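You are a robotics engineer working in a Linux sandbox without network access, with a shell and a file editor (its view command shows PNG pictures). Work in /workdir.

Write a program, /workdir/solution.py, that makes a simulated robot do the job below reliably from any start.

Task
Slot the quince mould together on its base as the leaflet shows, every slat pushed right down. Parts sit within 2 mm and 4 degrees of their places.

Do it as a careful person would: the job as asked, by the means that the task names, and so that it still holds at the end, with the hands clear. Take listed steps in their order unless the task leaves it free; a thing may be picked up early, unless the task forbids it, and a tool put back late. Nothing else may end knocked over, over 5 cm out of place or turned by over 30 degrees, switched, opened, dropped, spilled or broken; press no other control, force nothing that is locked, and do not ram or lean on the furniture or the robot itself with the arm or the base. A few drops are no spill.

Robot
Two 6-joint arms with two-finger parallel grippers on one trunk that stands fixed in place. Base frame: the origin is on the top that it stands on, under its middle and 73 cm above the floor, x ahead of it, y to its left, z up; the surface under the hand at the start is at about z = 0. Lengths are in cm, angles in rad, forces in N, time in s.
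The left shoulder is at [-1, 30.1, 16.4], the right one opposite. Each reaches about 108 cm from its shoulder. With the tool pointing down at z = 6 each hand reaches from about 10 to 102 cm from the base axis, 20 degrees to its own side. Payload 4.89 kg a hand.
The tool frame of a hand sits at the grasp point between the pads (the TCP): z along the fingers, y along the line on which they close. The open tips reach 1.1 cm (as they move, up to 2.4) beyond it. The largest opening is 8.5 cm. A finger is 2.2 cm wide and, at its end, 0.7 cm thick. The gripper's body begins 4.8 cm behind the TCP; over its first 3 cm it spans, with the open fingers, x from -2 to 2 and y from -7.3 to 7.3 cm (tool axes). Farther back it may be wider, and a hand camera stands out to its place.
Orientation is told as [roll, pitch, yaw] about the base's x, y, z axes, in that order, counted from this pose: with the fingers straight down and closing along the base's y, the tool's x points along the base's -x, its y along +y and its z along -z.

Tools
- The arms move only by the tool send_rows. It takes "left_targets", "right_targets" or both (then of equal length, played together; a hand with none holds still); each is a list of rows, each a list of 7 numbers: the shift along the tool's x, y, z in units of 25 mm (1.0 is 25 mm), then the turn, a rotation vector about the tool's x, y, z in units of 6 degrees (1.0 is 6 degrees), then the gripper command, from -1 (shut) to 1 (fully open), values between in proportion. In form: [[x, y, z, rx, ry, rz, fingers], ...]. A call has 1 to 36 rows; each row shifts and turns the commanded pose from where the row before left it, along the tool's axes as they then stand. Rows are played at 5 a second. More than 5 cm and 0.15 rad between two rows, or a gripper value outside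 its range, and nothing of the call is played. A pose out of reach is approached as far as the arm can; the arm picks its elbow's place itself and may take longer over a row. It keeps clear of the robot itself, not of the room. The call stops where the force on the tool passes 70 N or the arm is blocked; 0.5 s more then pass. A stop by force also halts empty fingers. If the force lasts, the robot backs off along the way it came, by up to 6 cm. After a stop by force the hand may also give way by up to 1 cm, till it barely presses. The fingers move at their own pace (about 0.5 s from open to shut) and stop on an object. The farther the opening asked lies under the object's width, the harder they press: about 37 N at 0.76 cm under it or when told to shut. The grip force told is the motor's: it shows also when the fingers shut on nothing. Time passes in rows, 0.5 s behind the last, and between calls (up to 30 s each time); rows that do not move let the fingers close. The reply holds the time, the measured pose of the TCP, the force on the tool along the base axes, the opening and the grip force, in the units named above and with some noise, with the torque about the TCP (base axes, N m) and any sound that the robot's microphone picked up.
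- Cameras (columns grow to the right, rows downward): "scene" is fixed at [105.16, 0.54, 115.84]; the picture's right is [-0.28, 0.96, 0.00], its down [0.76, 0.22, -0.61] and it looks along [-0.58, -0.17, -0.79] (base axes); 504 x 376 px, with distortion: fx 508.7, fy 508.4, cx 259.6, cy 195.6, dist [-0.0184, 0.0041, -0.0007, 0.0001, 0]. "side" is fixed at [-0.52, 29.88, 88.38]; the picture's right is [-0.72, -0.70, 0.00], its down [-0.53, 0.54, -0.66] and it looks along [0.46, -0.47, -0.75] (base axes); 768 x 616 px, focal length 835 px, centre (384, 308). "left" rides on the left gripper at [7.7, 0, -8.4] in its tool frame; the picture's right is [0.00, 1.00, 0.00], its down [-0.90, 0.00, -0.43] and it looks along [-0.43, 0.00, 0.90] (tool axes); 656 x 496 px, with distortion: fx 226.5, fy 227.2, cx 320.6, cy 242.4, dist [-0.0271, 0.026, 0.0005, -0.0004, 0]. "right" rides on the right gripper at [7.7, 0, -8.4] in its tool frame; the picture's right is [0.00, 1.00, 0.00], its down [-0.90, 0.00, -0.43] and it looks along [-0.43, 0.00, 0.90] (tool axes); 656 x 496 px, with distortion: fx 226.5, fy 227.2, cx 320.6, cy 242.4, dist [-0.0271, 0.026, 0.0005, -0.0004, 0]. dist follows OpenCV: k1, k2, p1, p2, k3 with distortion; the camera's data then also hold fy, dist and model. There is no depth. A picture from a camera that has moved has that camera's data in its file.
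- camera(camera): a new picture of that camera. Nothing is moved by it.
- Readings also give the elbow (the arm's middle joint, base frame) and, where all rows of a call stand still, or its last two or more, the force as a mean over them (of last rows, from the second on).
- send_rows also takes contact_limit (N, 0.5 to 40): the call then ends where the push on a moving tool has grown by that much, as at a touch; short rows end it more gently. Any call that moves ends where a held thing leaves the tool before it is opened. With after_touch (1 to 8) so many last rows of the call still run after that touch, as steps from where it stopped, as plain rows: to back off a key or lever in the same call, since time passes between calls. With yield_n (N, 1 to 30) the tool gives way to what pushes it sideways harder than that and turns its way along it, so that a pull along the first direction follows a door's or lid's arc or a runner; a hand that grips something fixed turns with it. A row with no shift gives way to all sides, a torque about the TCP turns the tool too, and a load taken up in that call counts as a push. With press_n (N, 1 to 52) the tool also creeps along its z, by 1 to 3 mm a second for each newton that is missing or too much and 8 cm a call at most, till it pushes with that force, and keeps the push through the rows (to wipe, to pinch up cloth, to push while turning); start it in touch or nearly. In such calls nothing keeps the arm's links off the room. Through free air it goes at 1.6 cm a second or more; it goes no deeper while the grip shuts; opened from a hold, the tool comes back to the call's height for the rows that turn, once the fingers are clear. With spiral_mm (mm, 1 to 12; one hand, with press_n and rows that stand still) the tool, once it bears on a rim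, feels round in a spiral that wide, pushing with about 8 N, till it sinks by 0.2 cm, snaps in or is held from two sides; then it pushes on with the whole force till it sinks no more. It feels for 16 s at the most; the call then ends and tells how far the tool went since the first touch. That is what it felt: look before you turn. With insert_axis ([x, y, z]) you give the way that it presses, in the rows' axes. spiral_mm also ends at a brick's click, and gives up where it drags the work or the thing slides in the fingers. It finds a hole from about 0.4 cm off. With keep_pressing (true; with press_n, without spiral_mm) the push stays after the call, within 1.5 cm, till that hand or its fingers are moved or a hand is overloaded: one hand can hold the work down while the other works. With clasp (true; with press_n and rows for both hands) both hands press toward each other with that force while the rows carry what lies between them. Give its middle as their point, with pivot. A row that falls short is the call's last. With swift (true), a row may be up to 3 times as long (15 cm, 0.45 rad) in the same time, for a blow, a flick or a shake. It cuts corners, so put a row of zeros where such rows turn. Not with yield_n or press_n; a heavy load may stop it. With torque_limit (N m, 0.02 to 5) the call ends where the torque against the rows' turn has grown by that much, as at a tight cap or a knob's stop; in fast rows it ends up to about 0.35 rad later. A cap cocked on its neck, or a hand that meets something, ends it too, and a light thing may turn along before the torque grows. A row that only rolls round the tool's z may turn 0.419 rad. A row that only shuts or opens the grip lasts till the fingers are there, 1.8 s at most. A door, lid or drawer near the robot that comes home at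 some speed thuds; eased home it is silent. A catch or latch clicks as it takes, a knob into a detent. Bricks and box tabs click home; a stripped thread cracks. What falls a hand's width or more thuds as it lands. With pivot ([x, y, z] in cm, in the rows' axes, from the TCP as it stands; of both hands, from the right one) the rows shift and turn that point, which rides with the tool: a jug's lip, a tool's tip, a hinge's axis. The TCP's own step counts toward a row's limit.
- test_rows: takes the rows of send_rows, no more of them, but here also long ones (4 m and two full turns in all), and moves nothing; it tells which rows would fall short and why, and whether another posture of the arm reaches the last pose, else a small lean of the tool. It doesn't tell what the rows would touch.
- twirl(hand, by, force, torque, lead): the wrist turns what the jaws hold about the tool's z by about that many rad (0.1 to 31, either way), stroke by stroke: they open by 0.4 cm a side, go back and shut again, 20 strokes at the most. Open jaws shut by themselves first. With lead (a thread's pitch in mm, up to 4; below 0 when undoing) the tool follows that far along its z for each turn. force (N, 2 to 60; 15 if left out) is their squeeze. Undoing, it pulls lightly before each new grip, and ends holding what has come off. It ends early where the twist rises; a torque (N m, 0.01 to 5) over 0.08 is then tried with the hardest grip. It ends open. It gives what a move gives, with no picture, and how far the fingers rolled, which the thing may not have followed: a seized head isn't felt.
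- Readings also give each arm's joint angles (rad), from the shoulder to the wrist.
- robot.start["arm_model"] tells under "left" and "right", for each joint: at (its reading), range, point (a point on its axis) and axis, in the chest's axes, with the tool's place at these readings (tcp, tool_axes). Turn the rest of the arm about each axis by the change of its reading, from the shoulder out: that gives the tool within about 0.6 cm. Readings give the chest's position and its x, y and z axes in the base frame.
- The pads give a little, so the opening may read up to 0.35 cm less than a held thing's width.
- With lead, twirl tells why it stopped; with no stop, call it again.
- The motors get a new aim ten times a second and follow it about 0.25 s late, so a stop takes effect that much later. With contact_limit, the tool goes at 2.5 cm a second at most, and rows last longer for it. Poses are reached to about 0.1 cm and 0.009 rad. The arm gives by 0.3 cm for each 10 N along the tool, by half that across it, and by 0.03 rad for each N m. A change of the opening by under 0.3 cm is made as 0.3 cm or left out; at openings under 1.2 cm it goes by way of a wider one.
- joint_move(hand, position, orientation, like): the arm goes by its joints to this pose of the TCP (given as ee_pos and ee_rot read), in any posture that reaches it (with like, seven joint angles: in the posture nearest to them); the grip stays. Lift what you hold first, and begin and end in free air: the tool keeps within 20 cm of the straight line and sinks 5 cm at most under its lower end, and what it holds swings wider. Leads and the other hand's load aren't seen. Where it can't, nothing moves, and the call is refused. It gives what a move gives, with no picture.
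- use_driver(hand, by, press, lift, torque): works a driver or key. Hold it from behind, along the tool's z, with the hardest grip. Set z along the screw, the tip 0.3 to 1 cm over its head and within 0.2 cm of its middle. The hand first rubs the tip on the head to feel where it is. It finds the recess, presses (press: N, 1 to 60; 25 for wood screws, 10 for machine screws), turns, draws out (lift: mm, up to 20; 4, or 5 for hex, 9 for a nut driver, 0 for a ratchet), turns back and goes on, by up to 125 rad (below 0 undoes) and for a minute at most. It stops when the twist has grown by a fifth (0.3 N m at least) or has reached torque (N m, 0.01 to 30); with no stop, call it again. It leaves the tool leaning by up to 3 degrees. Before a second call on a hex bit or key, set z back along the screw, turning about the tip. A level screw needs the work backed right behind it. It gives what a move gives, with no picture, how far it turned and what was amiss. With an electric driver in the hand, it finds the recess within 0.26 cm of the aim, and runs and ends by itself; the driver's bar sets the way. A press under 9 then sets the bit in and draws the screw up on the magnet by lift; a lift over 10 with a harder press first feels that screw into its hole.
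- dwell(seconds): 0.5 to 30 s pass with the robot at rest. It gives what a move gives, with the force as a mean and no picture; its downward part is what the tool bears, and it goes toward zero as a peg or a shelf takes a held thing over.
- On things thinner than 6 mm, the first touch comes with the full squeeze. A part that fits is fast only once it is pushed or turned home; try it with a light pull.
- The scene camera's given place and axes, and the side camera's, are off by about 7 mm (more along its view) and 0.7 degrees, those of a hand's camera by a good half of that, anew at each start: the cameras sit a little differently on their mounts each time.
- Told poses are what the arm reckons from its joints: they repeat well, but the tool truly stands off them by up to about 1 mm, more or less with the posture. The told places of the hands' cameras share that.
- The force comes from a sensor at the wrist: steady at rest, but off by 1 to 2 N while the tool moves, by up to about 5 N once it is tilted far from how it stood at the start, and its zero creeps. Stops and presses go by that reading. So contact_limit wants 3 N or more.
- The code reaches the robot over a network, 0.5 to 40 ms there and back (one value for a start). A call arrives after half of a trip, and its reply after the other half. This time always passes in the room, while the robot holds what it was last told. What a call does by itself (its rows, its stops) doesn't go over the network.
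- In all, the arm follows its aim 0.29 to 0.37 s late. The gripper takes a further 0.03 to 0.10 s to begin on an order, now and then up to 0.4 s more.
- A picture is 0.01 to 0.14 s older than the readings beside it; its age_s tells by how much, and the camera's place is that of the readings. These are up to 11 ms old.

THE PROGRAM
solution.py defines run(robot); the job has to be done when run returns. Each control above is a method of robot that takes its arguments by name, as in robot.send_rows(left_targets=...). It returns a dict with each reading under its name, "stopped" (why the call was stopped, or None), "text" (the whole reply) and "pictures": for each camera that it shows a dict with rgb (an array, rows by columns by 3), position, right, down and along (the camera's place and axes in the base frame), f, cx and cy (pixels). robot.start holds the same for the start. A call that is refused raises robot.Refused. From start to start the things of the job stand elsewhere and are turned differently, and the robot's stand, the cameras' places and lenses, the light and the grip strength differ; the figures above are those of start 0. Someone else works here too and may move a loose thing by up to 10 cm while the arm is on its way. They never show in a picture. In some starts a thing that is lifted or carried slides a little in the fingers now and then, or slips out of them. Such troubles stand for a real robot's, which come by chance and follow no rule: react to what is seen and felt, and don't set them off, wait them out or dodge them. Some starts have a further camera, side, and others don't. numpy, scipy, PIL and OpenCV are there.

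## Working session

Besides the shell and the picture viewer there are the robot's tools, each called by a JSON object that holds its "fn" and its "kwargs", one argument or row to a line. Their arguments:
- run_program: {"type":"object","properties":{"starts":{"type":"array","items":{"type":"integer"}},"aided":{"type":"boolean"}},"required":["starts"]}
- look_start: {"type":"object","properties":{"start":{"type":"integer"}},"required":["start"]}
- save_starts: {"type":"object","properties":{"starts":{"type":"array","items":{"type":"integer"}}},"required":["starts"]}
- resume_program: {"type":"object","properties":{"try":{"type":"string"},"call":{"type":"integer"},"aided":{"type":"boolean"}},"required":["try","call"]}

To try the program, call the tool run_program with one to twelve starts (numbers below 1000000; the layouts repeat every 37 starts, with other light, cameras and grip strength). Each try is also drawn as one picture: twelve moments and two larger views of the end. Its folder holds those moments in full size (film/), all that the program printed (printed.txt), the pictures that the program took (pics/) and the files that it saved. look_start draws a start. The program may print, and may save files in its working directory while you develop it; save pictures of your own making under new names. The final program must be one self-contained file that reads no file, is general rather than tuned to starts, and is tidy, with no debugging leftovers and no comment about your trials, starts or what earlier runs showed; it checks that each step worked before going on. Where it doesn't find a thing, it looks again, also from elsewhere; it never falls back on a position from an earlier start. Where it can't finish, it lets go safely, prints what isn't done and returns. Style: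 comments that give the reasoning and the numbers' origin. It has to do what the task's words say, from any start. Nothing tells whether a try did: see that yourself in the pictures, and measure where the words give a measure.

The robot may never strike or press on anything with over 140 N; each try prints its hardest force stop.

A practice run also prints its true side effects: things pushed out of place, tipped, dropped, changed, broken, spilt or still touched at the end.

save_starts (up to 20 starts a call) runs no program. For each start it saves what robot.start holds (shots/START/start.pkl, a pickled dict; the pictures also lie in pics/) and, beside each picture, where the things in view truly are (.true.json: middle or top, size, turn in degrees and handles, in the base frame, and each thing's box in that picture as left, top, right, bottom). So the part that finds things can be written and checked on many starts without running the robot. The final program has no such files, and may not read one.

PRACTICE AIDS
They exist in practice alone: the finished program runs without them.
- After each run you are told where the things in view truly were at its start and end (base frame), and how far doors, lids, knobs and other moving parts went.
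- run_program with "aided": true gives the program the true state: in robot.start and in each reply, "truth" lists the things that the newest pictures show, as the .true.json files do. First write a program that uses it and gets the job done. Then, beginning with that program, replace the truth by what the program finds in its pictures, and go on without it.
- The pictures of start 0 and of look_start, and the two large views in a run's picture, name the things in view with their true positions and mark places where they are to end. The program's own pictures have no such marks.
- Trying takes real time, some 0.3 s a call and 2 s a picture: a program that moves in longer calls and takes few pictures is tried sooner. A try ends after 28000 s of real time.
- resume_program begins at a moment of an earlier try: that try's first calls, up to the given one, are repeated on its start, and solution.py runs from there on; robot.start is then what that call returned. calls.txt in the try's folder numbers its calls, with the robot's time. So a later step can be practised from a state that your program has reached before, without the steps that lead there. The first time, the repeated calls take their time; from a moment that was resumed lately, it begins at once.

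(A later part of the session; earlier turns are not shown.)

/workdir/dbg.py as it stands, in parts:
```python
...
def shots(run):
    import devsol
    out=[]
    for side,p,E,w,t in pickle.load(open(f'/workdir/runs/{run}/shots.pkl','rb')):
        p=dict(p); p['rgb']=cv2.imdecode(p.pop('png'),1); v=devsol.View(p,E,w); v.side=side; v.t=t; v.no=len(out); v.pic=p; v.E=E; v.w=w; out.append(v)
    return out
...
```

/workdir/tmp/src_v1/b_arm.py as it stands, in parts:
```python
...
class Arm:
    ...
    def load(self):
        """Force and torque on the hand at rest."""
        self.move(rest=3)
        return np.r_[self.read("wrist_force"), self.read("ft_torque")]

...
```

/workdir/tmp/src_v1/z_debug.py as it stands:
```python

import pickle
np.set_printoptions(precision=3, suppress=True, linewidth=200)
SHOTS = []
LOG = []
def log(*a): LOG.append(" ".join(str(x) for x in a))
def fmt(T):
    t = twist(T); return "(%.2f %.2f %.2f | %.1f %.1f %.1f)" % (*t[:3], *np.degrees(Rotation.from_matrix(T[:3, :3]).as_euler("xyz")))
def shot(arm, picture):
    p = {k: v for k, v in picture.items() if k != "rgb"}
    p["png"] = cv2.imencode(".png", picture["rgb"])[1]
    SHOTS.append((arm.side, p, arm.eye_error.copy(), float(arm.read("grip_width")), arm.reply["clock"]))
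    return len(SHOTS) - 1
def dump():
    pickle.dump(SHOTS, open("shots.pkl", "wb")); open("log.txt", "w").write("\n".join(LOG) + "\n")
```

```bash
cd /workdir && cat src/a_geom.py
```

```text
"""Slot the quince mould together."""
from collections import namedtuple

import cv2
import numpy as np
from numpy.linalg import inv, norm
from scipy.ndimage import gaussian_filter1d
from scipy.optimize import least_squares
from scipy.spatial.transform import Rotation

BASE_TOP = 2.6
GROOVE_DEPTH = 0.7
MOULD_HEIGHT = 4.5
PLAY = 0.06
HOLDER_TOP = 1.8
HOLDER_FLOOR = 0.8
HOLDER_PITCH = 4.8
THICK, THIN = 1.0, 0.6
BEVEL = 0.2
NOTCH_PLAY = 0.045
NOTCH_DEPTH = 2.3
RAIL_PLACES = ((-5.6, THICK), (0.0, THIN), (5.6, THICK))
SLAT_PLACES = ((-9.3, THICK), (-3.1, THIN), (3.1, THIN), (9.3, THICK))

FLIP = np.diag([-1.0, 1.0, -1.0])
MOUNT = np.array([[0, 0.9023, 0.4311, -7.7],
                  [1, 0, 0, 0],
                  [0, 0.4311, -0.9023, 8.4],
                  [0, 0, 0, 1]])
MAX_OPENING = 8.5
TIP = 2.4
CARRY_Z = 14.5
SURVEY_Z = 30.0


class Trouble(Exception):
    """A step has failed in a way that the program cannot mend."""


class Setback(Exception):
    """A step has failed, and is worth another try."""


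class Dropped(Setback):
    """The held part has left the fingers."""


def pose(shift=(0, 0, 0), turn=(0, 0, 0)):
    T = np.eye(4)
    T[:3, :3] = Rotation.from_rotvec(turn).as_matrix()
    T[:3, 3] = shift
    return T


def at(x=0.0, y=0.0, z=0.0, yaw=0.0):
    return pose((x, y, z), (0, 0, yaw))


def pitched(angle):
    return pose(turn=(0, angle, 0))


def apply(T, points):
    return np.asarray(points, float) @ T[:3, :3].T + T[:3, 3]


def apply_all(poses, points, shift=True):
    return np.einsum("nij,mj->nmi", poses[:, :3, :3], points) + shift * poses[:, None, :3, 3]


def twist(T):
    return np.r_[T[:3, 3], Rotation.from_matrix(T[:3, :3]).as_rotvec()]


def yaw_of(T):
    return np.arctan2(T[1, 0], T[0, 0])


def wrap(angle, period=2 * np.pi):
    return (angle + period / 2) % period - period / 2


def levelled(T, z=None):
    return at(T[0, 3], T[1, 3], T[2, 3] if z is None else z, yaw_of(T))


def facing(T, yaw=0.0):
    """T or T turned half round, whichever points nearer to the given yaw."""
    return T if abs(wrap(yaw_of(T) - yaw)) <= np.pi / 2 else T @ at(yaw=np.pi)


# ------------------------------------------------------------------ edge models
ANY, DARKER, LINE, RIM = range(4)


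def edge(a, b, out, kind, step=0.3, trim=0.2):
    a, b = np.array(a, float), np.array(b, float)
    length = norm(b - a)
    along = (b - a) / length
    s = np.linspace(trim, length - trim, max(3, int(length / step)))
    return np.hstack([a + s[:, None] * along, np.tile(np.r_[along, out, kind], (len(s), 1))])


def rectangle(y, hx, hy, kind, inward=False):
    k = -1 if inward else 1
    sides = []
    for s in (-1, 1):
        sides.append(edge((-hx, y + s * hy, 0), (hx, y + s * hy, 0), (0, s * k, 0), kind))
        sides.append(edge((s * hx, y - hy, 0), (s * hx, y + hy, 0), (s * k, 0, 0), kind, step=0.2))
    return np.vstack(sides)


def flowers():
    petal, arc = np.meshgrid(np.arange(6) * np.pi / 3, np.linspace(-1.5, 1.5, 7))
    ray = lambda a: np.stack([np.cos(a), np.sin(a), 0 * a], -1).reshape(-1, 3)
    out = ray(petal + arc)
    ring = np.hstack([0.98 * ray(petal) + 0.445 * out, np.cross((0, 0, 1), out), out,
                      np.full((len(out), 1), LINE)])
    return np.vstack([ring + np.r_[x, y, np.zeros(8)] for x in (-6.125, 0, 6.125) for y in (-2.71, 2.71)])


def moved(edges, T):
    R = T[:3, :3]
    return np.hstack([apply(T, edges[:, :3]), edges[:, 3:6] @ R.T, edges[:, 6:9] @ R.T, edges[:, 9:]])


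class Part:
    """A rail or a slat. Its frame is in the middle of its top edge, x along it and z up."""

    def __init__(self, name, is_rail, thickness, holder, slot, place):
        self.name, self.is_rail, self.thickness, self.holder = name, is_rail, thickness, holder
        self.length, self.height = (23.0, 5.2) if is_rail else (15.0, 4.5)
        self.slot = at(y=slot * HOLDER_PITCH, z=HOLDER_FLOOR - HOLDER_TOP + self.height)
        self.place = place
        # The usual grasp: deep, and on a slat 2.6 off its middle so that the fingers go between the rails.
        self.hold = at(0, 0, 0.7) if is_rail else at(-2.6, 0, 0.5)
        self.where = "holder"  # then "hand", "base", or "loose" if it is anywhere else
        self.grasp = None  # its pose in the hand's frame
        cuts = [-self.length / 2]
        for x, width in SLAT_PLACES if is_rail else RAIL_PLACES:
            cuts += [x - width / 2 - NOTCH_PLAY, x + width / 2 + NOTCH_PLAY]
        cuts.append(self.length / 2)
        corners = np.array([(x, 0, z) for a, b in zip(cuts[::2], cuts[1::2]) for x, z in (
            (a, -NOTCH_DEPTH), (a, -BEVEL), (a + BEVEL, 0), (b - BEVEL, 0), (b, -BEVEL), (b, -NOTCH_DEPTH))])
        corners[[0, -1], 2] = -self.height
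        # Clockwise round the face; a slat is a rail's shape turned over.
        self.corners = corners if is_rail else corners * (-1, 1, -1) - (0, 0, self.height)
        self.sides = list(zip(self.corners, np.roll(self.corners, -1, axis=0)))

    def box(self, T):
        return T @ at(z=-self.height / 2), np.array([self.length, self.thickness, self.height]) / 2

    def top_edges(self, eye):
        """The top's long edges, and those edges across the thickness that show from the point eye."""
        half = np.array([0, self.thickness / 2, 0])
        edges = [edge(a + s * half, b + s * half, s * half, ANY, trim=0.1)
                 for a, b in self.sides if a[2] == b[2] == 0 for s in (-1, 1)]
        face = self.corners[:, ::2].astype(np.float32)
        sight = (eye - self.corners)[:, ::2]
        sight /= norm(sight, axis=1, keepdims=True)
        taken = []
        for k in np.argsort(np.abs(self.corners[:, 2] + BEVEL)):
            corner = self.corners[k]
            clear = all(cv2.pointPolygonTest(face, tuple(corner[::2] + d * sight[k]), False) < 0
                        for d in (0.05, 0.3, 0.6, 1.2, 2.0))
            if clear and corner[2] > -3 and all(norm(sight[k] - other) > 0.014 for other in taken):
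                taken.append(sight[k])
                edges.append(edge(corner - half, corner + half, (1, 0, 0), ANY, step=0.12, trim=0.13))
        return np.vstack(edges)


class Board:
    """The base or a holder: a flat block with grooves. Its frame is in the middle of its top."""

    def __init__(self, name, half, top):
        self.name, self.half, self.top = name, half, top
        self.pose = None

    def box(self):
        return self.pose @ at(z=-self.top / 2), np.array([*self.half, self.top / 2])


# ------------------------------------------------------------------ pictures
def hidden(points, eye, boxes, margin):
    """Which points lie behind one of the boxes (pose, half size), seen from eye."""
    behind = np.zeros(len(points), bool)
    for T, half in boxes:
        to_box = inv(T)
        start = apply(to_box, eye)
        ray = apply(to_box, points) - start
        ray[np.abs(ray) < 1e-9] = 1e-9
        a, b = (-half - margin - start) / ray, (half + margin - start) / ray
        enter, leave = np.minimum(a, b).max(1), np.maximum(a, b).min(1)
        behind |= (enter < leave) & (leave > 0) & (enter < 1 - (0.4 + 2 * margin) / norm(ray, axis=1))
    return behind


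class View:
    """One picture with its camera."""

    def __init__(self, picture, eye_error, opening):
        self.rgb = picture["rgb"].astype(np.float32)
        self.told = np.eye(4)
        axes = np.stack([picture["right"], picture["down"], picture["along"]], 1)
        self.told[:3, :3] = Rotation.from_matrix(axes).as_matrix()
        self.told[:3, 3] = picture["position"]
        self.calibrated = eye_error is not None
        self.camera = self.told @ eye_error if self.calibrated else self.told
        self.hand = self.told @ inv(MOUNT)
        self.focal = np.array([picture["f"], picture.get("fy", picture["f"])])
        self.centre = np.array([picture["cx"], picture["cy"]])
        self.dist = picture.get("dist", np.zeros(5))
        self.maps = {}
        self.boxes = self.gripper_boxes(opening)

    @property
    def eye(self):
        return self.camera[:3, 3]

    def gripper_boxes(self, opening):
        boxes = [(self.hand @ at(z=9.4), np.array([3.4, 3.8, 3.3]))]
        tip = 2.4 - 1.3 * (opening / MAX_OPENING) ** 2
        for s in (-1, 1):
            y = s * opening / 2
            boxes.append((self.hand @ at(0, y + s * 0.8, 2.5 - tip), np.array([1.1, 0.7, 2.5])))
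            boxes.append((self.hand @ at(0, y + s * 2.3, 7.2 - tip), np.array([1.7, 2.0, 2.6])))
        return boxes

    def project(self, points):
        q = (points - self.eye) @ self.camera[:3, :3]
        depth = np.maximum(q[..., 2], 1e-3)
        x, y = q[..., 0] / depth, q[..., 1] / depth
        r = x * x + y * y
        k1, k2, p1, p2, k3 = self.dist
        gain = 1 + np.minimum(r, 4) * (k1 + np.minimum(r, 4) * (k2 + np.minimum(r, 4) * k3))
        bent = np.stack([x * gain + 2 * p1 * x * y + p2 * (r + 2 * x * x),
                         y * gain + p1 * (r + 2 * y * y) + 2 * p2 * x * y], -1)
        return np.clip(bent * self.focal + self.centre, -1e4, 1e4)

    def sees(self, points, boxes=(), margin=0.1):
        uv = self.project(points)
        size = np.array(self.rgb.shape[1::-1])
        inside = ((uv > 4) & (uv < size - 5)).all(1)
        return inside & ~hidden(points, self.eye, self.boxes + list(boxes), margin)

    def sample(self, uv):
        uv = uv.astype(np.float32)
        return cv2.remap(self.rgb, uv[..., 0], uv[..., 1], cv2.INTER_LINEAR, borderMode=cv2.BORDER_REPLICATE)

    def find_edges(self, edges, reach):
        """Search across each model edge point, reach pixels either way."""
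        uv = self.project(edges[:, :3])
        along = self.project(edges[:, :3] + 0.01 * edges[:, 3:6]) - uv
        along /= norm(along, axis=1, keepdims=True) + 1e-12
        across = np.stack([-along[:, 1], along[:, 0]], 1)
        outward = self.project(edges[:, :3] + 0.01 * edges[:, 6:9]) - uv
        across *= np.sign(np.sum(across * outward, 1, keepdims=True))
        step, pad = 0.25, 8
        s = step * np.arange(-round(reach / step) - pad, round(reach / step) + pad + 1)
        line = uv[:, None] + s[:, None] * across[:, None]
        colour = sum(self.sample(line + k * along[:, None]) for k in (-0.8, 0, 0.8)) / 3
        slope = gaussian_filter1d(colour, 0.6 / step, axis=1, order=1) / step
        bend = gaussian_filter1d(colour.mean(2), 0.6 / step, axis=1, order=2) / step ** 2
        change = norm(slope, axis=2) / np.sqrt(3)
        rim = np.maximum(2 * (slope[..., 1] - slope[..., 0]), 0.5 * change)
        strength = np.choose(edges[:, 9:].astype(int), [change, -slope.mean(2), bend, rim])
        strength = strength / (colour.mean(2) + 25)
        a, b, c = strength[:, pad - 1:-pad - 1], strength[:, pad:-pad], strength[:, pad + 1:-pad + 1]
        peaks = np.where((b >= a) & (b > c), b, 0) * (1 - 0.5 * (s[pad:-pad] / reach) ** 2)
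        pick = np.arange(len(uv)), peaks.argmax(1)
        a, b, c = a[pick], b[pick], c[pick]
        found = (peaks[pick] > 0) & (b > 0.025)
        offset = s[pick[1] + pad] + step * np.where(found, (a - c) / (2 * (a - 2 * b + c) - 1e-9), 0)
        return uv + offset[:, None] * across, across, found

    def edge_maps(self, blur):
        """For each of 8 directions, how close every pixel is to an edge that runs that way (0 to 1)."""
        if blur not in self.maps:
            smooth = cv2.GaussianBlur(self.rgb, (0, 0), 0.8)
            gy, gx = np.gradient(smooth, axis=(0, 1))
            tensor = ((gx + 1j * gy) ** 2).mean(2)
            strength = (np.sqrt(np.abs(tensor)) / (smooth.mean(2) + 25)).astype(np.float32)
            normal = np.angle(tensor) / 2
            v, u = np.indices(strength.shape, np.float32)
            crest = np.clip((strength - 0.01) / 0.025, 0, 1)
            for s in (-1, 1):
                crest *= strength >= cv2.remap(strength, u + s * np.cos(normal), v + s * np.sin(normal), cv2.INTER_LINEAR)
            lines = [crest * (np.abs(wrap(normal - np.pi / 2 - k * np.pi / 8, np.pi)) < 0.33) for k in range(8)]
            self.maps[blur] = np.minimum(1, [cv2.GaussianBlur(m, (0, 0), blur) * blur * 2.5 for m in lines])
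        return self.maps[blur]

    def support(self, points, along, blur):
        """How well the picture bears out edges at these points (arrays of any shape); 0 outside it."""
        uv = self.project(points)
        d = self.project(points + 0.05 * along) - uv
        k = np.round(np.arctan2(d[..., 1], d[..., 0]) * 8 / np.pi).astype(int) % 8
        maps = self.edge_maps(blur)
        pixel = np.round(uv).astype(int)
        inside = np.clip(pixel, 0, (maps.shape[2] - 1, maps.shape[1] - 1))
        return maps[k, inside[..., 1], inside[..., 0]] * (inside == pixel).all(-1)

    def plan(self, z, cell=0.33):
        """The picture redrawn on the plane at height z: grid points, colours and what is in sight."""
        reach = 1.3 * (self.eye[2] - z)
        xs, ys = (np.arange(c - reach, c + reach, cell) for c in self.eye[:2])
        grid = np.stack(np.meshgrid(xs, ys, [z]), -1)[:, :, 0]
        seen = self.sees(grid.reshape(-1, 3), margin=0.3).reshape(grid.shape[:2])
        return grid, self.sample(self.project(grid)), seen

    def wood_blocks(self, half, z, count=5, cell=0.33):
        """The likeliest poses of a wooden rectangle of that size on the cloth."""
        grid, colour, seen = self.plan(z, cell)
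        redness = np.log((colour[..., 0] + 8) / (colour[..., 1] + 8))
        cloth = np.percentile(redness[seen], 15)
        wood = np.where(seen, np.clip((redness - cloth - 0.2) / 0.08, -1, 1), 0).astype(np.float32)
        n = int((np.hypot(*half) + 3) / cell)
        u, v = np.meshgrid(*[np.arange(-n, n + 1) * cell] * 2)
        best, best_yaw = np.full(wood.shape, -9.0), np.zeros(wood.shape)
        for yaw in np.radians(np.arange(-90, 90, 2.5)):
            c, s = np.cos(yaw), np.sin(yaw)
            out = np.maximum(np.abs(c * u + s * v) - half[0], np.abs(c * v - s * u) - half[1])
            inner, band, ring = out < 0, (out < 0) & (out > -1.5), (out >= 0) & (out < 1.5)
            kernel = inner / inner.sum() + band / band.sum() - ring / ring.sum()
            score = cv2.filter2D(wood, -1, kernel.astype(np.float32), borderType=cv2.BORDER_CONSTANT)
            best_yaw[score > best] = yaw
            best = np.maximum(best, score)
        poses = []
        for _ in range(count):
            k = np.unravel_index(best.argmax(), best.shape)
            if best[k] < 1.2:
                break
            poses.append(at(*grid[k][:2], z, best_yaw[k]))
            best[norm(grid - grid[k], axis=2) < 2.5] = -9
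        return poses



Fit = namedtuple("Fit", "pose share count")


def fit(views, model, start, spread, reaches=(6, 3, 1.5, 1.5)):
    """The pose near start that lays a thing's edges on those in the pictures.

    model(view, pose) gives the edges in sight; spread is how far each of the six coordinates may be
    expected to be off. Also told: how many edge points were found within 0.8 px, and their share.
    The share is the lower of that of the lengthwise and of the other edges, since a model that is
    shifted along the grooves still fits all lengthwise ones.
    """
    spread = np.maximum(np.asarray(spread, float), 1e-5)
    x = np.zeros(6)

    def placed(x):
        return start @ pose(x[:3], x[3:])

    def miss(x):
        return np.concatenate([np.sum((view.project(apply(placed(x), edges[:, :3])) - target) * across, 1)
                               for view, edges, target, across, _ in matches])

    for reach in reaches:
        sighted = [(view, model(view, placed(x))) for view in views]
        matches = [(view, edges, *view.find_edges(moved(edges, placed(x)), reach))
                   for view, edges in sighted if len(edges) >= 15]
        if not matches:
            return Fit(start, 0.0, 0)
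        found = np.concatenate([match[4] for match in matches])
        for _ in range(4):
            r = miss(x)
            J = np.stack([(miss(x + 1e-4 * e) - r) / 1e-4 for e in np.eye(6)], 1)
            w = found / (1 + (r / (0.25 * reach)) ** 2)
            x = x - np.linalg.solve(J.T @ (J * w[:, None]) + np.diag(spread ** -2.0),
                                    J.T @ (w * r) + x / spread ** 2)
    good = found & (np.abs(miss(x)) < 0.8)
    lengthwise = np.concatenate([np.abs(match[1][:, 3]) > 0.7 for match in matches])
    share = min((good[kind].sum() + 2 * good.mean()) / (kind.sum() + 2) for kind in (lengthwise, ~lengthwise))
    return Fit(placed(x), share, int(good.sum()))
```

```bash
cd /workdir && cat src/b_scene.py src/d_arm.py
```

```text
# ------------------------------------------------------------------ what is known of the table
class Scene:
    """The boards and parts, and where the pictures last showed them."""

    def __init__(self):
        self.base = Board("base", (13.0, 8.5), BASE_TOP)
        rail_holder = Board("rail holder", (12.7, 7.2), HOLDER_TOP)
        slat_holder = Board("slat holder", (8.7, 9.6), HOLDER_TOP)
        self.boards = [self.base, rail_holder, slat_holder]
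        # In the leaflet's order: the rails, the two thin slats, the two end slats.
        self.rails = [Part(name, True, RAIL_PLACES[k][1], rail_holder, k - 1, at(0, RAIL_PLACES[k][0], MOULD_HEIGHT))
                      for name, k in (("middle rail", 1), ("first side rail", 0), ("second side rail", 2))]
        self.slats = [Part(name, False, SLAT_PLACES[k][1], slat_holder, 1.5 - k,
                           at(SLAT_PLACES[k][0], 0, MOULD_HEIGHT, np.pi / 2))
                      for name, k in (("first thin slat", 1), ("second thin slat", 2),
                                      ("first end slat", 0), ("second end slat", 3))]
        self.parts = self.rails + self.slats

    def standing_on(self, board):
        """The parts that stand in the board, with their poses in its frame."""
        if board is self.base:
            return [(p, p.place) for p in self.parts if p.where == "base"]
        return [(p, p.slot) for p in self.parts if p.where == "holder" and p.holder is board]

    def boxes(self, without=None):
        """All that is known to stand on the table."""
        known = [board for board in self.boards if board.pose is not None]
        return [board.box() for board in known] + [p.box(board.pose @ T) for board in known
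                                                   for p, T in self.standing_on(board) if p is not without]

    def board_model(self, board):
        """Only empty grooves show a rim, and the flowers are lost in shade once slats surround them."""
        standing = self.standing_on(board)
        if board is self.base:
            empty = [(p, p.place) for p in self.rails if p.where != "base"]
        else:
            empty = [(p, p.slot) for p in self.parts if p.holder is board and p.where != "holder"]
        marks = [rectangle(0, *board.half, RIM)]
        marks += [rectangle(T[1, 3], p.length / 2 + PLAY, p.thickness / 2 + PLAY, DARKER, inward=True) for p, T in empty]
        if board is self.base and all(p.is_rail for p, _ in standing):
            marks.append(flowers())

        def model(view, T):
            tops = [moved(p.top_edges(apply(inv(T @ Q), view.eye)), Q) for p, Q in standing if board is not self.base]
            edges = np.vstack(marks + tops)
            return edges[view.sees(apply(T, edges[:, :3]), [p.box(T @ Q) for p, Q in standing])]
        return model

    def spot(self, view, board, search=False):
        """The board's pose in this view, or None. It is looked for where it was, with search also elsewhere."""
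        model = self.board_model(board)
        # Boards lie flat, but an uncalibrated camera makes them seem a little off the table.
        spread = [1, 1, 0.1, 0.004, 0.004, 0.1] if view.calibrated else [1, 1, 0.4, 0.015, 0.015, 0.1]

        def fits():
            if board.pose is not None:
                yield fit([view], model, board.pose, spread, (3, 2, 1.5, 1.5))
                yield fit([view], model, board.pose, spread, (10, 6, 3, 1.5, 1.5))
            if search:
                starts = [facing(T, 0 if board.pose is None else yaw_of(board.pose))
                          for T in view.wood_blocks(board.half, board.top)]
                starts = [levelled(fit([view], model, T, spread, (12, 8, 5)).pose, board.top) for T in starts]
                yield from sorted((fit([view], model, T, spread) for T in starts), key=lambda f: -f.share)

        for found in fits():
            log(" spot", view.no, board.name, fmt(found.pose), round(found.share, 2), found.count)  # DBG
            if found.share > (0.62 if board is self.base else 0.55) and found.count > 80:
                board.pose = levelled(found.pose, board.top)
                return found.pose
        return None

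    def top_model(self, part, others=()):
        def model(view, T):
            edges = part.top_edges(apply(inv(T), view.eye))
            return edges[view.sees(apply(T, edges[:, :3]), others, margin=0)]
        return model

    def stands_at(self, views, part, T):
        """Fit of a part that should stand at T. In its groove it may lean by up to 0.15 rad either way."""
        foot = at(z=-part.height)
        model = self.top_model(part, self.boxes(without=part))
        fits = [fit(views, model, T @ foot @ pose(turn=(lean, 0, 0)) @ inv(foot), [0.1, 0.15, 0.2, 0, 0.02, 0.01], (4, 2, 1.5))
                for lean in (0, -0.06, 0.06, -0.13, 0.13)]
        return max(fits, key=lambda f: f.share + 0.15 * (f is fits[0]))


def grasp_in(view, part):
    """Where the part sits in the fingers now, and how well the picture bears that out (0 to 1).

    It can only move in the plane of the pads. A grid of such slides is scored against the picture,
    the best are refined, and one of them replaces the old grasp only if it is clearly better.
    """
    pads = at(z=-1.3)

    def model(view, T):
        edges = part.top_edges(apply(inv(T), view.eye))
        points = apply(T, edges[:, :3])
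        return edges[view.sees(points, margin=0) & (np.abs(apply(inv(view.hand), points)[:, 0]) > 1.5)]

    def scores(grasps, like, blur):
        edges = model(view, view.hand @ like)
        # The edges across the part tell how it slid; of the long ones, the near stretch tells its depth.
        across = np.abs(edges[:, 4]) > 0.5
        weight = np.where(across, 1, norm(apply(view.hand @ like, edges[:, :3]) - view.eye, axis=1) ** -2)
        for kind in (across, ~across):
            weight[kind] *= 0.5 / (weight[kind].sum() + 1e-9)
        poses = view.hand @ grasps
        seen = view.support(apply_all(poses, edges[:, :3]), apply_all(poses, edges[:, 3:6], False), blur) @ weight
        # Weight pulls a part down, and turns it only if it is held off its middle, as a slat is.
        change = inv(pads) @ grasps @ inv(part.grasp) @ pads
        x, z, pitch = change[:, 0, 3], change[:, 2, 3], change[:, 0, 2]
        odd = (x / 0.3) ** 2 + (z / np.where(z > 0, 0.3, 4)) ** 2
        odd += (pitch / np.where((pitch > 0) | part.is_rail, 0.04, 0.3)) ** 2
        return seen - 0.25 * odd / (odd + 2)

    def refined(grasp, spread):
        grasp = inv(view.hand) @ fit([view], model, view.hand @ grasp, spread, (3, 1.5, 1.5)).pose
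        return grasp, scores(grasp[None], grasp, 0.8)[0]

    kept, score = refined(part.grasp, [0.1, 0.05, 0.05, 0, 0.005, 0.005])
    turned = np.array([pads @ pitched(a) @ inv(pads) @ kept for a in np.arange(-0.36, 0.2, 0.012)])
    shifts = np.array([at(x, 0, z) for x in np.arange(-0.3, 0.31, 0.1) for z in np.arange(-2.6, 0.81, 0.1)])
    grid = (shifts[:, None] @ turned).reshape(-1, 4, 4)
    rough = scores(grid, kept, 1.5)
    slid = []
    for _ in range(5):
        best = grid[rough.argmax()]
        rough[(norm(grid[:, :3, 3] - best[:3, 3], axis=1) < 0.25) & (np.abs(grid[:, 0, 2] - best[0, 2]) < 0.03)] = -1
        slid.append(refined(best, [0.1, 0.05, 0.1, 0, 0.008, 0.005]))
    other = max(slid, key=lambda s: s[1])
    return other if other[1] > score + 0.08 else (kept, score)


# ------------------------------------------------------------------ the arms
class Arm:
    """One arm. Rows add to the commanded pose, so that pose is tracked here as aim."""

    def __init__(self, robot, side):
        self.robot, self.side = robot, side
        self.sign = 1 if side == "left" else -1
        self.reply = robot.start
        self.opening = MAX_OPENING
        self.bias = np.zeros(3)
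        self.eye_error = None
        self.aim = self.measured()
        self.held = None
        # Stretched out sideways, the upper arm stands upright and out of the other hand's way.
        # The way there leads round the leaflet, through the gate.
        self.rest = at(52, 52 * self.sign, SURVEY_Z)
        self.gate = at(32, 46 * self.sign, SURVEY_Z)

    @property
    def parked(self):
        return norm(self.aim[:3, 3] - self.rest[:3, 3]) < 2

    def read(self, name):
        return np.array(self.reply[f"{self.side}_{name}"], float)

    def measured(self):
        T = np.eye(4)
        T[:3, :3] = Rotation.from_euler("xyz", self.read("ee_rot")).as_matrix()
        T[:3, 3] = self.read("ee_pos") + self.bias
        return T

    def rows(self, goals, step, turn):
        rows = []
        for start, goal in zip([self.aim, *goals], goals):
            shift, spin = goal[:3, 3] - start[:3, 3], twist(inv(start) @ goal)[3:]
            n = max(1, int(np.ceil(max(norm(shift) / step, norm(spin) / turn))))
            for k in range(n):
                R = start[:3, :3] @ Rotation.from_rotvec(spin * k / n).as_matrix()
                rows.append([*FLIP @ R.T @ shift / n / 2.5, *FLIP @ spin / n / np.radians(6)])
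        return rows

    def targets(self, rows):
        return {f"{self.side}_targets": [[*map(float, row), 2 * self.opening / MAX_OPENING - 1] for row in rows]}

    def reaches(self, goals):
        try:
            text = self.robot.test_rows(**self.targets(self.rows(goals, 10, 0.4)))["text"]
        except self.robot.Refused:
            return False
        if "short" in text: log("  no reach", self.side, fmt(goals[-1]), text[text.find("(row"):][:70])  # DBG
        return "short" not in text

    def move(self, *goals, opening=None, step=4.0, turn=0.13, rest=0, **limits):
        """Go through the goals in straight lines, then stand for rest rows. False if it didn't get there."""
        if opening is not None:
            self.opening = min(opening, MAX_OPENING)
        rows = self.rows(goals, step, turn) + [np.zeros(6)] * rest
        self.aim = goals[-1].copy() if goals else self.aim
        for k in range(0, len(rows), 36):
            self.reply = self.robot.send_rows(**self.targets(rows[k:k + 36]), **limits)
            note(self)  # DBG
            if self.reply["stopped"] or "out of reach" in self.reply["text"]:
                self.aim = self.measured()
                self.check_hold()
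                return False
        self.check_hold()
        return True

    def check_hold(self):
        """Shut fingers read zero; on the thinnest part they read 0.6."""
        if self.held is not None and self.read("grip_width") < 0.25:
            self.held.where, self.held = "loose", None
            raise Dropped

    def go(self, *goals, **how):
        if not self.move(*goals, **how):
            raise Setback(f"the {self.side} arm was held up")

    def rise(self, z, **how):
        if self.aim[2, 3] < z:
            self.move(at(z=z - self.aim[2, 3]) @ self.aim, **how)

    def route(self, goal, z):
        """Up to height z, across, and down to the goal. The wrist can't turn through the far side."""
        def over(T):
            return at(z=max(0.0, z - T[2, 3])) @ T

        start = self.gate if self.parked else over(self.aim)
        stops = [start, over(goal), goal]
        if abs(yaw_of(goal) - yaw_of(start)) > 3:
            stops.insert(1, at(*(start[:3, 3] + stops[1][:3, 3]) / 2, (yaw_of(goal) + yaw_of(start)) / 2))
        return [T for T, before in zip(stops, [self.aim, *stops]) if T is goal or not np.allclose(T, before)]

    def travel(self, goal, z=CARRY_Z, **how):
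        self.go(*self.route(goal, z), rest=1, **how)

    def park(self):
        if not self.parked:
            self.go(*self.route(self.gate, CARRY_Z + 6), self.rest)

    def set_fingers(self, opening):
        self.move(opening=opening, rest=3)
        return float(self.read("grip_width"))

    def force(self):
        """The force on the hand as a mean at rest, where it is good to 0.5 N."""
        self.move(rest=3)
        return self.read("wrist_force")

    def look(self, free=True):
        """A picture from the hand's camera. Its told pose is finer than the tool's, so it trims the aim."""
        reply = self.robot.camera(camera=self.side)
        truth(self, reply)  # DBG
        view = View(reply["pictures"][self.side], self.eye_error, float(self.read("grip_width")))
        view.no = shot(self, reply["pictures"][self.side])  # DBG
        self.bias += 0.5 * (view.hand[:3, 3] - self.measured()[:3, 3])
        if free:
            error = twist(inv(self.aim) @ view.hand)
            self.aim = self.aim @ pose(0.25 * error[:3], 0.25 * error[3:])
        return view
```

```bash
cd /workdir && cat src/e_task.py src/z_debug.py build.py dbg.py
```

```text
# ------------------------------------------------------------------ the job
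class Job:
    def __init__(self, robot):
        self.left, self.right = Arm(robot, "left"), Arm(robot, "right")
        self.scene = Scene()
        self.base = self.scene.base

    def other(self, arm):
        return self.right if arm is self.left else self.left

    def look(self, arm, free=True):
        """A picture in which the held part, wherever it has slid, is known to hide things."""
        view = arm.look(free)
        part = arm.held
        if part is not None:
            part.grasp, score = grasp_in(view, part)
            log(" grasp", view.no, fmt(part.grasp), round(score, 2), "w", arm.read("grip_width"))  # DBG
            view.boxes.append(part.box(view.hand @ part.grasp))
        return view

    # -------------------------------------------------------------- finding the boards
    def survey(self, arm, board):
        """Look for the board from high up, from several places."""
        x, y = (30, 0) if board is self.base else (30, 22 * arm.sign)
        if board.pose is not None:
            x, y = board.pose[:2, 3]
        for dx, dy, yaw in ((0, 0, 0), (-5, 10, 0.5), (-5, -10, -0.5), (4, 20, 0), (4, -20, 0), (-9, 0, 0)):
            goal = at(np.clip(x, 28, 34) + dx, y + dy * arm.sign, SURVEY_Z, yaw * arm.sign)
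            if arm.reaches(arm.route(goal, SURVEY_Z)):
                arm.travel(goal, SURVEY_Z)
                if self.scene.spot(self.look(arm), board, search=True) is not None:
                    return
        raise Setback(f"the {board.name} was not found")

    def calibrate(self, arm):
        """Find how the hand's camera truly sits, from four views of the base that have to agree."""
        self.other(arm).park()
        self.survey(arm, self.base)
        seen = []
        for yaw, dy in ((-1.3, 0), (0, 5), (0, -5), (1.3, 0)):
            arm.travel(at(*self.base.pose[:2, 3], CARRY_Z, yaw) @ at(3, dy))
            view = arm.look()
            T = self.scene.spot(view, self.base, search=True)
            if T is None:
                raise Setback("the base was lost from sight")
            T = fit([view], self.scene.board_model(self.base), T, [1, 1, 1, 0.1, 0.1, 0.1], (1.5, 1.5)).pose
            seen.append((view.told, inv(view.camera) @ T))

        def miss(x):
            # Each term over what it may be off: 0.2 mm and 1.5 mrad a view, 4 mm and 10 mrad the mount.
            to_base = inv(self.base.pose @ at(*x[6:]))
            each = [twist(to_base @ told @ pose(x[:3], x[3:6]) @ T) / np.repeat([0.02, 0.0015], 3) for told, T in seen]
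            return np.r_[np.concatenate(each), x[:3] / 0.4, x[3:6] / 0.01, x[8] / 0.02]

        found = least_squares(miss, np.zeros(10), x_scale="jac")
        log("calib", arm.side, found.x, np.abs(found.fun).max())  # DBG
        if np.abs(found.fun).max() > 5:
            raise Setback("the views of the base disagree")
        arm.eye_error = pose(found.x[:3], found.x[3:6])
        self.base.pose = levelled(self.base.pose @ at(*found.x[6:]), BASE_TOP)

    # -------------------------------------------------------------- taking a part from its holder
    def choose_hold(self, part):
        """An arm and a grasp that reach the part. Close to an arm's foot, the hand has to lean outward."""
        near = self.left if part.holder.pose[1, 3] > -10 else self.right
        T = facing(part.holder.pose @ part.slot)
        for arm in (near, self.other(near)):
            self.other(arm).park()
            for lean in (0, 0.15, 0.3):
                grasp = pitched(-lean) @ part.hold
                goal = T @ inv(grasp)
                if arm.reaches(arm.route(goal, CARRY_Z)):
                    return arm, grasp
        raise Setback(f"no arm reaches the {part.name}")

    def take(self, part):
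        holder = part.holder
        if holder.pose is None:
            arm = self.left if part.is_rail else self.right
            self.other(arm).park()
            self.survey(arm, holder)
        arm, grasp = self.choose_hold(part)

        def goal():
            return facing(holder.pose @ part.slot) @ inv(grasp)

        aimed = goal()
        arm.travel(at(z=5) @ aimed, opening=part.thickness + 2.0)
        if self.scene.spot(arm.look(), holder) is None:
            self.survey(arm, holder)
        if norm(goal()[:3, 3] - aimed[:3, 3]) > 1 or abs(arm.aim[2, 3] - aimed[2, 3] - 5) > 1:
            raise Setback(f"the {holder.name} has moved")
        arm.go(at(z=3.5) @ goal())
        arm.go(goal(), step=0.5, contact_limit=6)
        view = arm.look()
        T = facing(holder.pose @ part.slot)
        found = self.scene.stands_at([view], part, T)
        log(" part", view.no, fmt(inv(T) @ found.pose), round(found.share, 2), found.count)  # DBG
        if found.share < 0.3:
            part.where = "loose"
            raise Setback(f"the {part.name} is not in its slot")
        # Closing stands the part upright in the middle of the fingers.
        self.close_on(arm, part, at(y=-(inv(view.hand) @ T)[1, 3]) @ inv(view.hand) @ T, part.thickness)
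        self.look(arm, free=False)
        arm.go(at(z=1.6) @ arm.aim, step=0.4)
        return arm

    def close_on(self, arm, part, grasp, width):
        before = arm.opening
        if abs(arm.set_fingers(0) - width) > 0.25:
            arm.set_fingers(before)
            part.where = "loose"
            raise Setback(f"the fingers missed the {part.name}")
        arm.held, part.grasp, part.where = part, grasp, "hand"

    # -------------------------------------------------------------- setting a part in
    def line_up(self, arm, part, offset, point, tolerance):
        """Bring the held part to offset from its seat, and this point of it to within tolerance.

        Each picture shows both the part and the base, so the camera's own error drops out. The arm
        lands at random within 0.5 mm of its aim, so it backs off and lands anew till it is close enough.
        """
        for yaw in (0, np.pi):
            seat = facing(self.base.pose @ part.place, yaw)
            if arm.reaches(arm.route(seat @ inv(part.grasp), CARRY_Z)):
                break
        else:
            raise Setback(f"the {arm.side} arm does not reach the place of the {part.name}")

        def wanted():
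            return facing(self.base.pose @ part.place, yaw_of(seat)) @ offset

        arm.travel(at(z=3) @ wanted() @ inv(part.grasp))
        for _ in range(14):
            view = self.look(arm)
            seen = self.scene.spot(view, self.base)
            if seen is None:
                self.survey(arm, self.base)
                raise Setback("the base has moved")
            target = at(z=np.clip(seen[2, 3] - BASE_TOP, -0.1, 0.1)) @ wanted()
            goal = target @ inv(part.grasp)
            error = apply(inv(target) @ view.hand @ part.grasp, point) - point
            turn = twist(inv(goal) @ view.hand)[3:]
            log(" err", error, turn)  # DBG
            if np.abs(turn).max() < 0.007:
                if (np.abs(error) < tolerance).all():
                    return
                goal[:3, :3] = arm.aim[:3, :3]
                goal[:3, 3] = view.hand[:3, 3] - target[:3, :3] @ error
            if norm(error[:2]) > 1.5:
                arm.travel(at(z=3) @ goal)
            else:
                arm.go(at(0.4, 0.4, 0.8) @ goal, goal, rest=1)
        raise Setback(f"the {part.name} could not be lined up")

    def height_over_seat(self, arm, part):
        return (arm.measured() @ part.grasp)[2, 3] - BASE_TOP - MOULD_HEIGHT

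    def set_rail(self, arm, part):
        """A groove has 1.2 mm of play and no lead-in. So the rail's near corner goes in first, slides
        to the groove's end, and the rest follows like a blade of scissors, guided by the groove's sides."""
        slope, inset = 0.045, 0.3
        corner = pose((-part.length / 2, 0, -part.height))
        hover = corner @ pose((inset, 0, GROOVE_DEPTH + 0.4), (0, -slope, 0)) @ inv(corner)
        self.line_up(arm, part, hover, corner[:3, 3], (0.1, 0.025, 0.1))
        free = arm.force()
        along = (arm.aim @ part.grasp)[:3, 0] * (1, 1, 0)

        def bears(limit):
            load = arm.force() - free
            log("  load", load, round(load @ along, 1))  # DBG
            return load[2] > limit

        # A rail's end gives 1 mm for each 1.4 N, so one that lies on the rim shows 3 N or more.
        arm.go(at(z=-0.8) @ arm.aim, step=0.2)
        if bears(1.8):
            raise Setback(f"the {part.name} met the groove's rim")
        for shift in (inset + 0.12, 0.15, 0.15, 0.15):
            arm.go(pose(-shift * along) @ arm.aim, step=0.2)
            load = arm.force() - free
            log("  slid", load, round(load @ along, 1))  # DBG
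            if load @ along > 1.2:
                break
        pivot = part.grasp @ corner
        arm.go(at(z=-0.05) @ arm.aim @ pivot @ pitched(slope) @ inv(pivot), step=0.12)
        if bears(2.5):
            raise Setback(f"the far end of the {part.name} met the groove's rim")
        arm.move(pose(0.06 * along - (0, 0, 0.7)) @ arm.aim, step=0.15, contact_limit=7)
        log("  down", round(self.height_over_seat(arm, part), 2))  # DBG

    def set_slat(self, arm, part):
        """The notches' bevels take up 2 mm. Past them, a slat that binds is let go and pushed home after."""
        self.line_up(arm, part, at(z=part.height + 0.9), np.array([0, 0, -part.height]), (0.08, 0.06, 0.2))
        arm.move(at(z=-part.height - 1.3) @ arm.aim, step=0.3, contact_limit=9)
        log("  down", round(self.height_over_seat(arm, part), 2))  # DBG
        if self.height_over_seat(arm, part) > NOTCH_DEPTH - 0.6:
            raise Setback(f"the {part.name} did not enter the notches")

    def let_go(self, arm, part):
        arm.held, part.where = None, "base"
        arm.set_fingers(part.thickness + 1.2)
        arm.go(at(z=BASE_TOP + MOULD_HEIGHT + TIP + 2.5 - arm.aim[2, 3]) @ arm.aim, step=1.5, rest=1)

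    def push_home(self, arm, part):
        """Press a slat's middle with the shut fingertips. True if it is then flush with the rails."""
        top = facing(self.base.pose @ part.place, yaw_of(arm.aim)) @ at(z=TIP)
        arm.travel(at(z=2.5) @ top, 0, opening=0)
        for force in (12, 30):
            arm.move(at(z=-0.6) @ top, step=0.25, contact_limit=force)
            proud = arm.measured()[2, 3] - top[2, 3]
            log("  pushed", force, round(proud, 2), arm.read("wrist_force"))  # DBG
            if proud < 0.15:
                break
        arm.go(at(z=2.5) @ top, step=1.5, rest=1)
        return abs(proud) < 0.2

    def seated(self, views, part):
        """Whether the pictures show the part upright in its place, both ends down."""
        seat = self.base.pose @ part.place
        found = self.scene.stands_at(views, part, seat)
        ends = np.array([[-5.6, 0, 0], [5.6, 0, 0]]) * (2 if part.is_rail else 1)
        off = np.abs(apply(inv(seat) @ found.pose, ends) - ends).max(0)
        log("SEATED?", part.name, [v.no for v in views], fmt(inv(seat) @ found.pose), off, round(found.share, 2), found.count)  # DBG
        return found.share > 0.4 and (off < (0.25, 0.22, 0.35)).all()

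    def set_in(self, arm, part):
        (self.set_rail if part.is_rail else self.set_slat)(arm, part)
        self.let_go(arm, part)
        view = arm.look()
        self.scene.spot(view, self.base)
        if not (self.seated([view], part) if part.is_rail else self.push_home(arm, part)):
            part.where = "loose"
            raise Setback(f"the {part.name} is not in its place")
        if not part.is_rail: self.seated([view], part)  # DBG

    def install(self, part):
        for _ in range(12):
            try:
                if part.where == "holder":
                    self.take(part)
                elif part.where == "loose":
                    self.retrieve(part)
                for arm in (self.left, self.right):
                    if arm.held is part:
                        self.set_in(arm, part)
                if part.where == "base":
                    return
            except Setback as setback:
                log("SETBACK", part.name, repr(setback))  # DBG
                reason = setback
        raise Trouble(f"the {part.name} is not in its place: {reason}")

    def retrieve(self, part):
        collect(self, part)  # DBG
        raise Trouble("a part is loose")

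    def run(self):
        for arm in (self.left, self.right):
            arm.rise(38, opening=0)
            arm.travel(arm.rest, 38)
        self.calibrate(self.right)
        self.calibrate(self.left)
        for part in self.scene.parts:
            self.install(part)
        for arm in (self.left, self.right):
            arm.park()


def run(robot):
    try:
        Job(robot).run()
    except Trouble as trouble:
        print("Not done:", trouble)
    finally:  # DBG
        dump()  # DBG

import pickle, random
np.set_printoptions(precision=3, suppress=True, linewidth=200)
SHOTS = []
LOG = []
STATES = []
def log(*a): LOG.append(" ".join(str(x) for x in a))
def fmt(T):
    return "(%.2f %.2f %.2f | %.1f %.1f %.1f)" % (*T[:3, 3], *np.degrees(Rotation.from_matrix(T[:3, :3]).as_euler("xyz")))
def shot(arm, picture):
    p = {k: v for k, v in picture.items() if k != "rgb"}
    p["png"] = cv2.imencode(".png", picture["rgb"])[1]
    SHOTS.append((arm.side, p, arm.eye_error, float(arm.read("grip_width")), arm.reply["clock"]))
    return len(SHOTS) - 1
def state(scene): return dict(boards=[b.pose for b in scene.boards], where=[p.where for p in scene.parts], shot=len(SHOTS))
def dump():
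    pickle.dump(SHOTS, open("shots.pkl", "wb")); pickle.dump(STATES, open("states.pkl", "wb")); open("log.txt", "w").write("\n".join(LOG) + "\n")
def note(arm):
    for k, v in arm.reply.items():
        if k not in ("truth", "pictures", "text", "stopped", "clock") and not k.startswith(("left_", "right_", "chest", "stopped", "head")) and "joints allow" not in k:
            log("NOTE", arm.reply["clock"], k[:60], str(v)[:110])
    if arm.reply["stopped"] and "as was asked" not in arm.reply["stopped"]: log("STOP", arm.reply["clock"], arm.reply["stopped"][:110])
def truth(arm, reply):
    if "truth" in reply:
        t = reply["truth"]; t = t["things"] if isinstance(t, dict) else t
        log("T", len(SHOTS), arm.reply["clock"], "hand", fmt(arm.measured()), [(q["name"], q["centre"], q.get("yaw"), q.get("tilt")) for q in t if "spinner" not in q["name"]])
def collect(job, part):
    arm = job.right if job.left.parked else job.left
    STATES.append(dict(state(job.scene), part=job.scene.parts.index(part), hand=arm.aim.copy()))
    x, y = arm.aim[:2, 3]
    x = np.clip(x, 26, 33)
    for dx, dy, yaw in ((2, -9, 0), (8, 0, 0), (2, 9, 0), (0, 6, 1.2), (0, -6, -1.2)):
        goal = at(x + dx, y + dy, 22, yaw)
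        if arm.reaches(arm.route(goal, 22)):
            arm.travel(goal, 22, opening=MAX_OPENING)
            arm.look()

# deliberate drops, for practice only: DROPS(rng) gives the numbers of the carries on which the fingers open
DROPS = None
_run = run
def run(robot):
    if DROPS is None: return _run(robot)
    rng = random.Random(str(robot.start["left_ee_pos"]) + str(robot.start["right_ee_pos"]) + SEED)
    plan = DROPS(rng); count = [0]; armed = [False]
    real = robot.send_rows
    class R:
        def __getattr__(self, k): return getattr(robot, k)
        def send_rows(self, **kw):
            key = [k for k in kw if k.endswith("_targets")][0]; rows = kw[key]
            if not armed[0]: return real(**kw)
            armed[0] = False
            n = rng.randint(2, len(rows) + 1)
            log("DELIBERATE DROP at row", n, "of", len(rows))
            if n > len(rows): rows = rows + [[0] * 6 + [-1]] * 3; n += 2
            real(**{key: rows[:n - 1] + [r[:6] + [-0.55] for r in (rows + [[0] * 7] * 3)[n - 1:n + 2]]})
            r = dict(real(**{key: [[0] * 6 + [-1]] * 2})); r["stopped"] = "deliberate"
            return r
    travel = Arm.travel
    def hooked(self, goal, z=CARRY_Z, **how):
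        import sys
        if self.held is not None and sys._getframe(1).f_code.co_name == "line_up" and self.held not in carried:
            carried.append(self.held)
            armed[0] = len(carried) - 1 in plan
        return travel(self, goal, z, **how)
    carried = []
    Arm.travel = hooked
    _run(R())
import sys,glob,re
final=len(sys.argv)>1 and sys.argv[1]=='final'
s=''.join(open(f).read() for f in sorted(glob.glob('/workdir/src/[a-z]_*.py')) if not(final and 'z_debug' in f))
if final: s=''.join(l for l in s.splitlines(True) if not l.rstrip().endswith('# DBG'))
else: open('/workdir/tmp/devsol.py','w').write(s)
if len(sys.argv)>1 and sys.argv[1]=='drop': s+='\nDROPS = lambda rng: %s\nSEED = %r\n'%(sys.argv[2],sys.argv[3] if len(sys.argv)>3 else '')
compile(s,'solution.py','exec'); open('/workdir/solution.py','w').write(s)
import sys, pickle, numpy as np, cv2
sys.path.insert(0,'/workdir/src')
np.set_printoptions(precision=3,suppress=True,linewidth=200)
def overlay(view,edges,boxes=(),sc=2,margin=0.1,im=None,col=(255,0,0)):
    if im is None: im=cv2.resize(view.rgb.astype(np.uint8),None,fx=sc,fy=sc,interpolation=cv2.INTER_CUBIC)
    uv=view.project(edges[:,:3]); s=view.sees(edges[:,:3],boxes,margin)
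    for p,k in zip(uv,s):
        cv2.circle(im,(int(round((p[0]+.5)*sc-.5)),int(round((p[1]+.5)*sc-.5))),1 if sc>1 else 0,col if k else (0,0,255),-1)
    return im
def save(fn,im): cv2.imwrite(fn,np.ascontiguousarray(im[...,::-1]))
sys.path.insert(0,'/workdir/tmp')
def shots(run):
    import devsol
    out=[]
    for side,p,E,w,t in pickle.load(open(f'/workdir/runs/{run}/shots.pkl','rb')):
        p=dict(p); p['rgb']=cv2.imdecode(p.pop('png'),1); v=devsol.View(p,E,w); v.side=side; v.t=t; v.no=len(out); v.pic=p; v.E=E; v.w=w; out.append(v)
    return out
def sheet(fn,ims,cols=2,sc=1):
    ims=[np.asarray(i).astype(np.uint8) for i in ims]
    while len(ims)%cols: ims.append(ims[0]*0)
    M=np.vstack([np.hstack(ims[k:k+cols]) for k in range(0,len(ims),cols)])
    save(fn,cv2.resize(M,None,fx=sc,fy=sc,interpolation=cv2.INTER_AREA if sc<1 else cv2.INTER_CUBIC))
if __name__=='__main__':
    ims=[]
    for a in sys.argv[3:]:
        r,k=a.split(':'); S=shots(r); ims+=[S[int(i)].rgb for i in k.split(',')]
    sheet('/workdir/tmp/a.png',ims,int(sys.argv[1]),float(sys.argv[2]))
```

```bash
cd /workdir && python3 build.py && ls runs | tail -30 && ls runs/012_start19 && cat tmp/t7.py | head -40 && python3 - <<'E'
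import pickle,glob
for d in sorted(glob.glob('/workdir/runs/012_start*'))+['/workdir/runs/011_start6']:
    try:
        s=pickle.load(open(d+'/states.pkl','rb')); n=len(pickle.load(open(d+'/shots.pkl','rb')))
        print(d.split('/')[-1],[(x['shot'],x['part'],x['where']) for x in s],n)
    except Exception as e: print(d,e)
E
```

```text
008_start8
009_start10
010_start1
010_start10
010_start11
010_start12
010_start13
010_start14
010_start15
010_start16
010_start17
010_start6
010_start7
010_start9
011_start10
011_start14
011_start6
011_start7
012_start18
012_start19
012_start20
012_start21
012_start22
012_start23
012_start24
012_start25
012_start26
012_start30
012_start32
012_start36
calls.txt
film
film.png
log.txt
pics
printed.txt
shots.pkl
solution.py
states.pkl
import sys,re,time; sys.path.insert(0,'/workdir'); sys.path.insert(0,'/workdir/tmp')
from dbg import *
import devsol as D
from devsol import *
class R: start={f'{s}_{k}':[0,0,0] for s in('left','right') for k in('ee_pos','ee_rot')}
def P(txt):
    e=[float(x) for x in txt.replace('|','').split()]; T=np.eye(4); T[:3,3]=e[:3]; T[:3,:3]=Rotation.from_euler('xyz',e[3:],degrees=True).as_matrix(); return T
def model(job,board,flow=True):
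    standing=job.standing_on(board)
    def m(view,T):
        e=board.edges if flow else board.edges[board.edges[:,9]!=LINE]
        return e[view.sees(apply(T,e[:,:3]),[p.box(T@Q) for p,Q in standing],0.1)]
    return m
for run in sys.argv[1:]:
    L=open(f'runs/{run}/log.txt').read().split('\n'); S=shots(run); job=Job(R); parts=job.rails+job.slats; n=0; seen=set(); rows=[]; held={}
    for k,l in enumerate(L):
        if l.startswith('PLACED'): n+=1
        m=re.match(r' grasp (\d+) \((.*?)\)',l)
        if m: held[int(m.group(1))]=P(m.group(2))
        m=re.match(r' spot (\d+) base \((.*?)\) ([\d.]+)',l)
        if not m: continue
        i=int(m.group(1)); nn=n+L[k+1].startswith('PLACED')
        if (nn,i in held) in seen and i<58: continue
        if i in seen: continue
        seen.add((nn,i in held)); seen.add(i)
        for j,p in enumerate(parts): p.where='base' if j<nn else 'holder'
        v=S[i]
        if i in held: v.boxes.append(parts[nn].box(v.hand@held[i]))
        T=levelled(P(m.group(2)),2.6); sp=[1,1,.1,.004,.004,.1]
        mod=model(job,job.base,nn<4)
        f=fit([v],mod,T,sp,(3,2,1.5,1.5))
        fs=[fit([v],mod,T@at(*d),sp,(10,6,3,1.5,1.5)) for d in ((2,0),(-2,0),(6.2,0),(-6.2,0),(0,5.6),(0,-5.6),(0,1.5),(0,-1.5))]
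        fs=[g.share for g in fs if norm(g.pose[:2,3]-T[:2,3])>0.3]
        f2=max(fit([v],mod,T@at(*d),sp,(3,2,1.5,1.5)).share for d in ((2,0),(-2,0),(6.2,0),(-6.2,0),(0,5.6),(0,-5.6),(0,1.5),(0,-1.5)))
        rows.append('%d%s:%.2f/%.2f/%.2f[%d]'%(nn,'h'*(i in held),f.share,max(fs),f2,f.count))
    print(run,' '.join(rows))
012_start18 [(14, 0, ['loose', 'holder', 'holder', 'holder', 'holder', 'holder', 'holder'])] 19
012_start19 [(20, 1, ['base', 'loose', 'holder', 'holder', 'holder', 'holder', 'holder'])] 25
012_start20 [(14, 0, ['loose', 'holder', 'holder', 'holder', 'holder', 'holder', 'holder'])] 19
012_start21 [(50, 5, ['base', 'base', 'base', 'base', 'base', 'loose', 'holder'])] 55
012_start22 [(14, 0, ['loose', 'holder', 'holder', 'holder', 'holder', 'holder', 'holder'])] 19
012_start23 [(37, 3, ['base', 'base', 'base', 'loose', 'holder', 'holder', 'holder'])] 42
012_start24 [(28, 2, ['base', 'base', 'loose', 'holder', 'holder', 'holder', 'holder'])] 33
012_start25 [(47, 5, ['base', 'base', 'base', 'base', 'base', 'loose', 'holder'])] 52
012_start26 [(14, 0, ['loose', 'holder', 'holder', 'holder', 'holder', 'holder', 'holder'])] 19
012_start30 [(51, 5, ['base', 'base', 'base', 'base', 'base', 'loose', 'holder'])] 56
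012_start32 [(39, 3, ['base', 'base', 'base', 'loose', 'holder', 'holder', 'holder'])] 44
012_start36 [(14, 0, ['loose', 'holder', 'holder', 'holder', 'holder', 'holder', 'holder'])] 19
011_start6 [(48, 5, ['base', 'base', 'base', 'base', 'base', 'loose', 'holder'])] 53
```

View /workdir/start0/pics/000_scene.png

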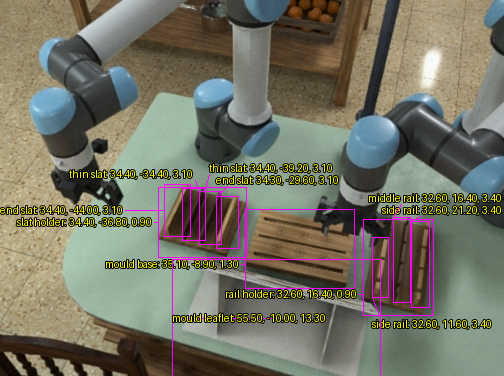

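```bash
cd /workdir && python3 dbg.py 3 0.8 012_start19:20,21,22,23,24 012_start18:15 012_start22:14,15,16 && cp tmp/a.png tmp/b.png && python3 dbg.py 3 0.8 012_start23:37,38,39 012_start25:47,48,49 012_start32:39,40,41
```

```text
(no output)
```

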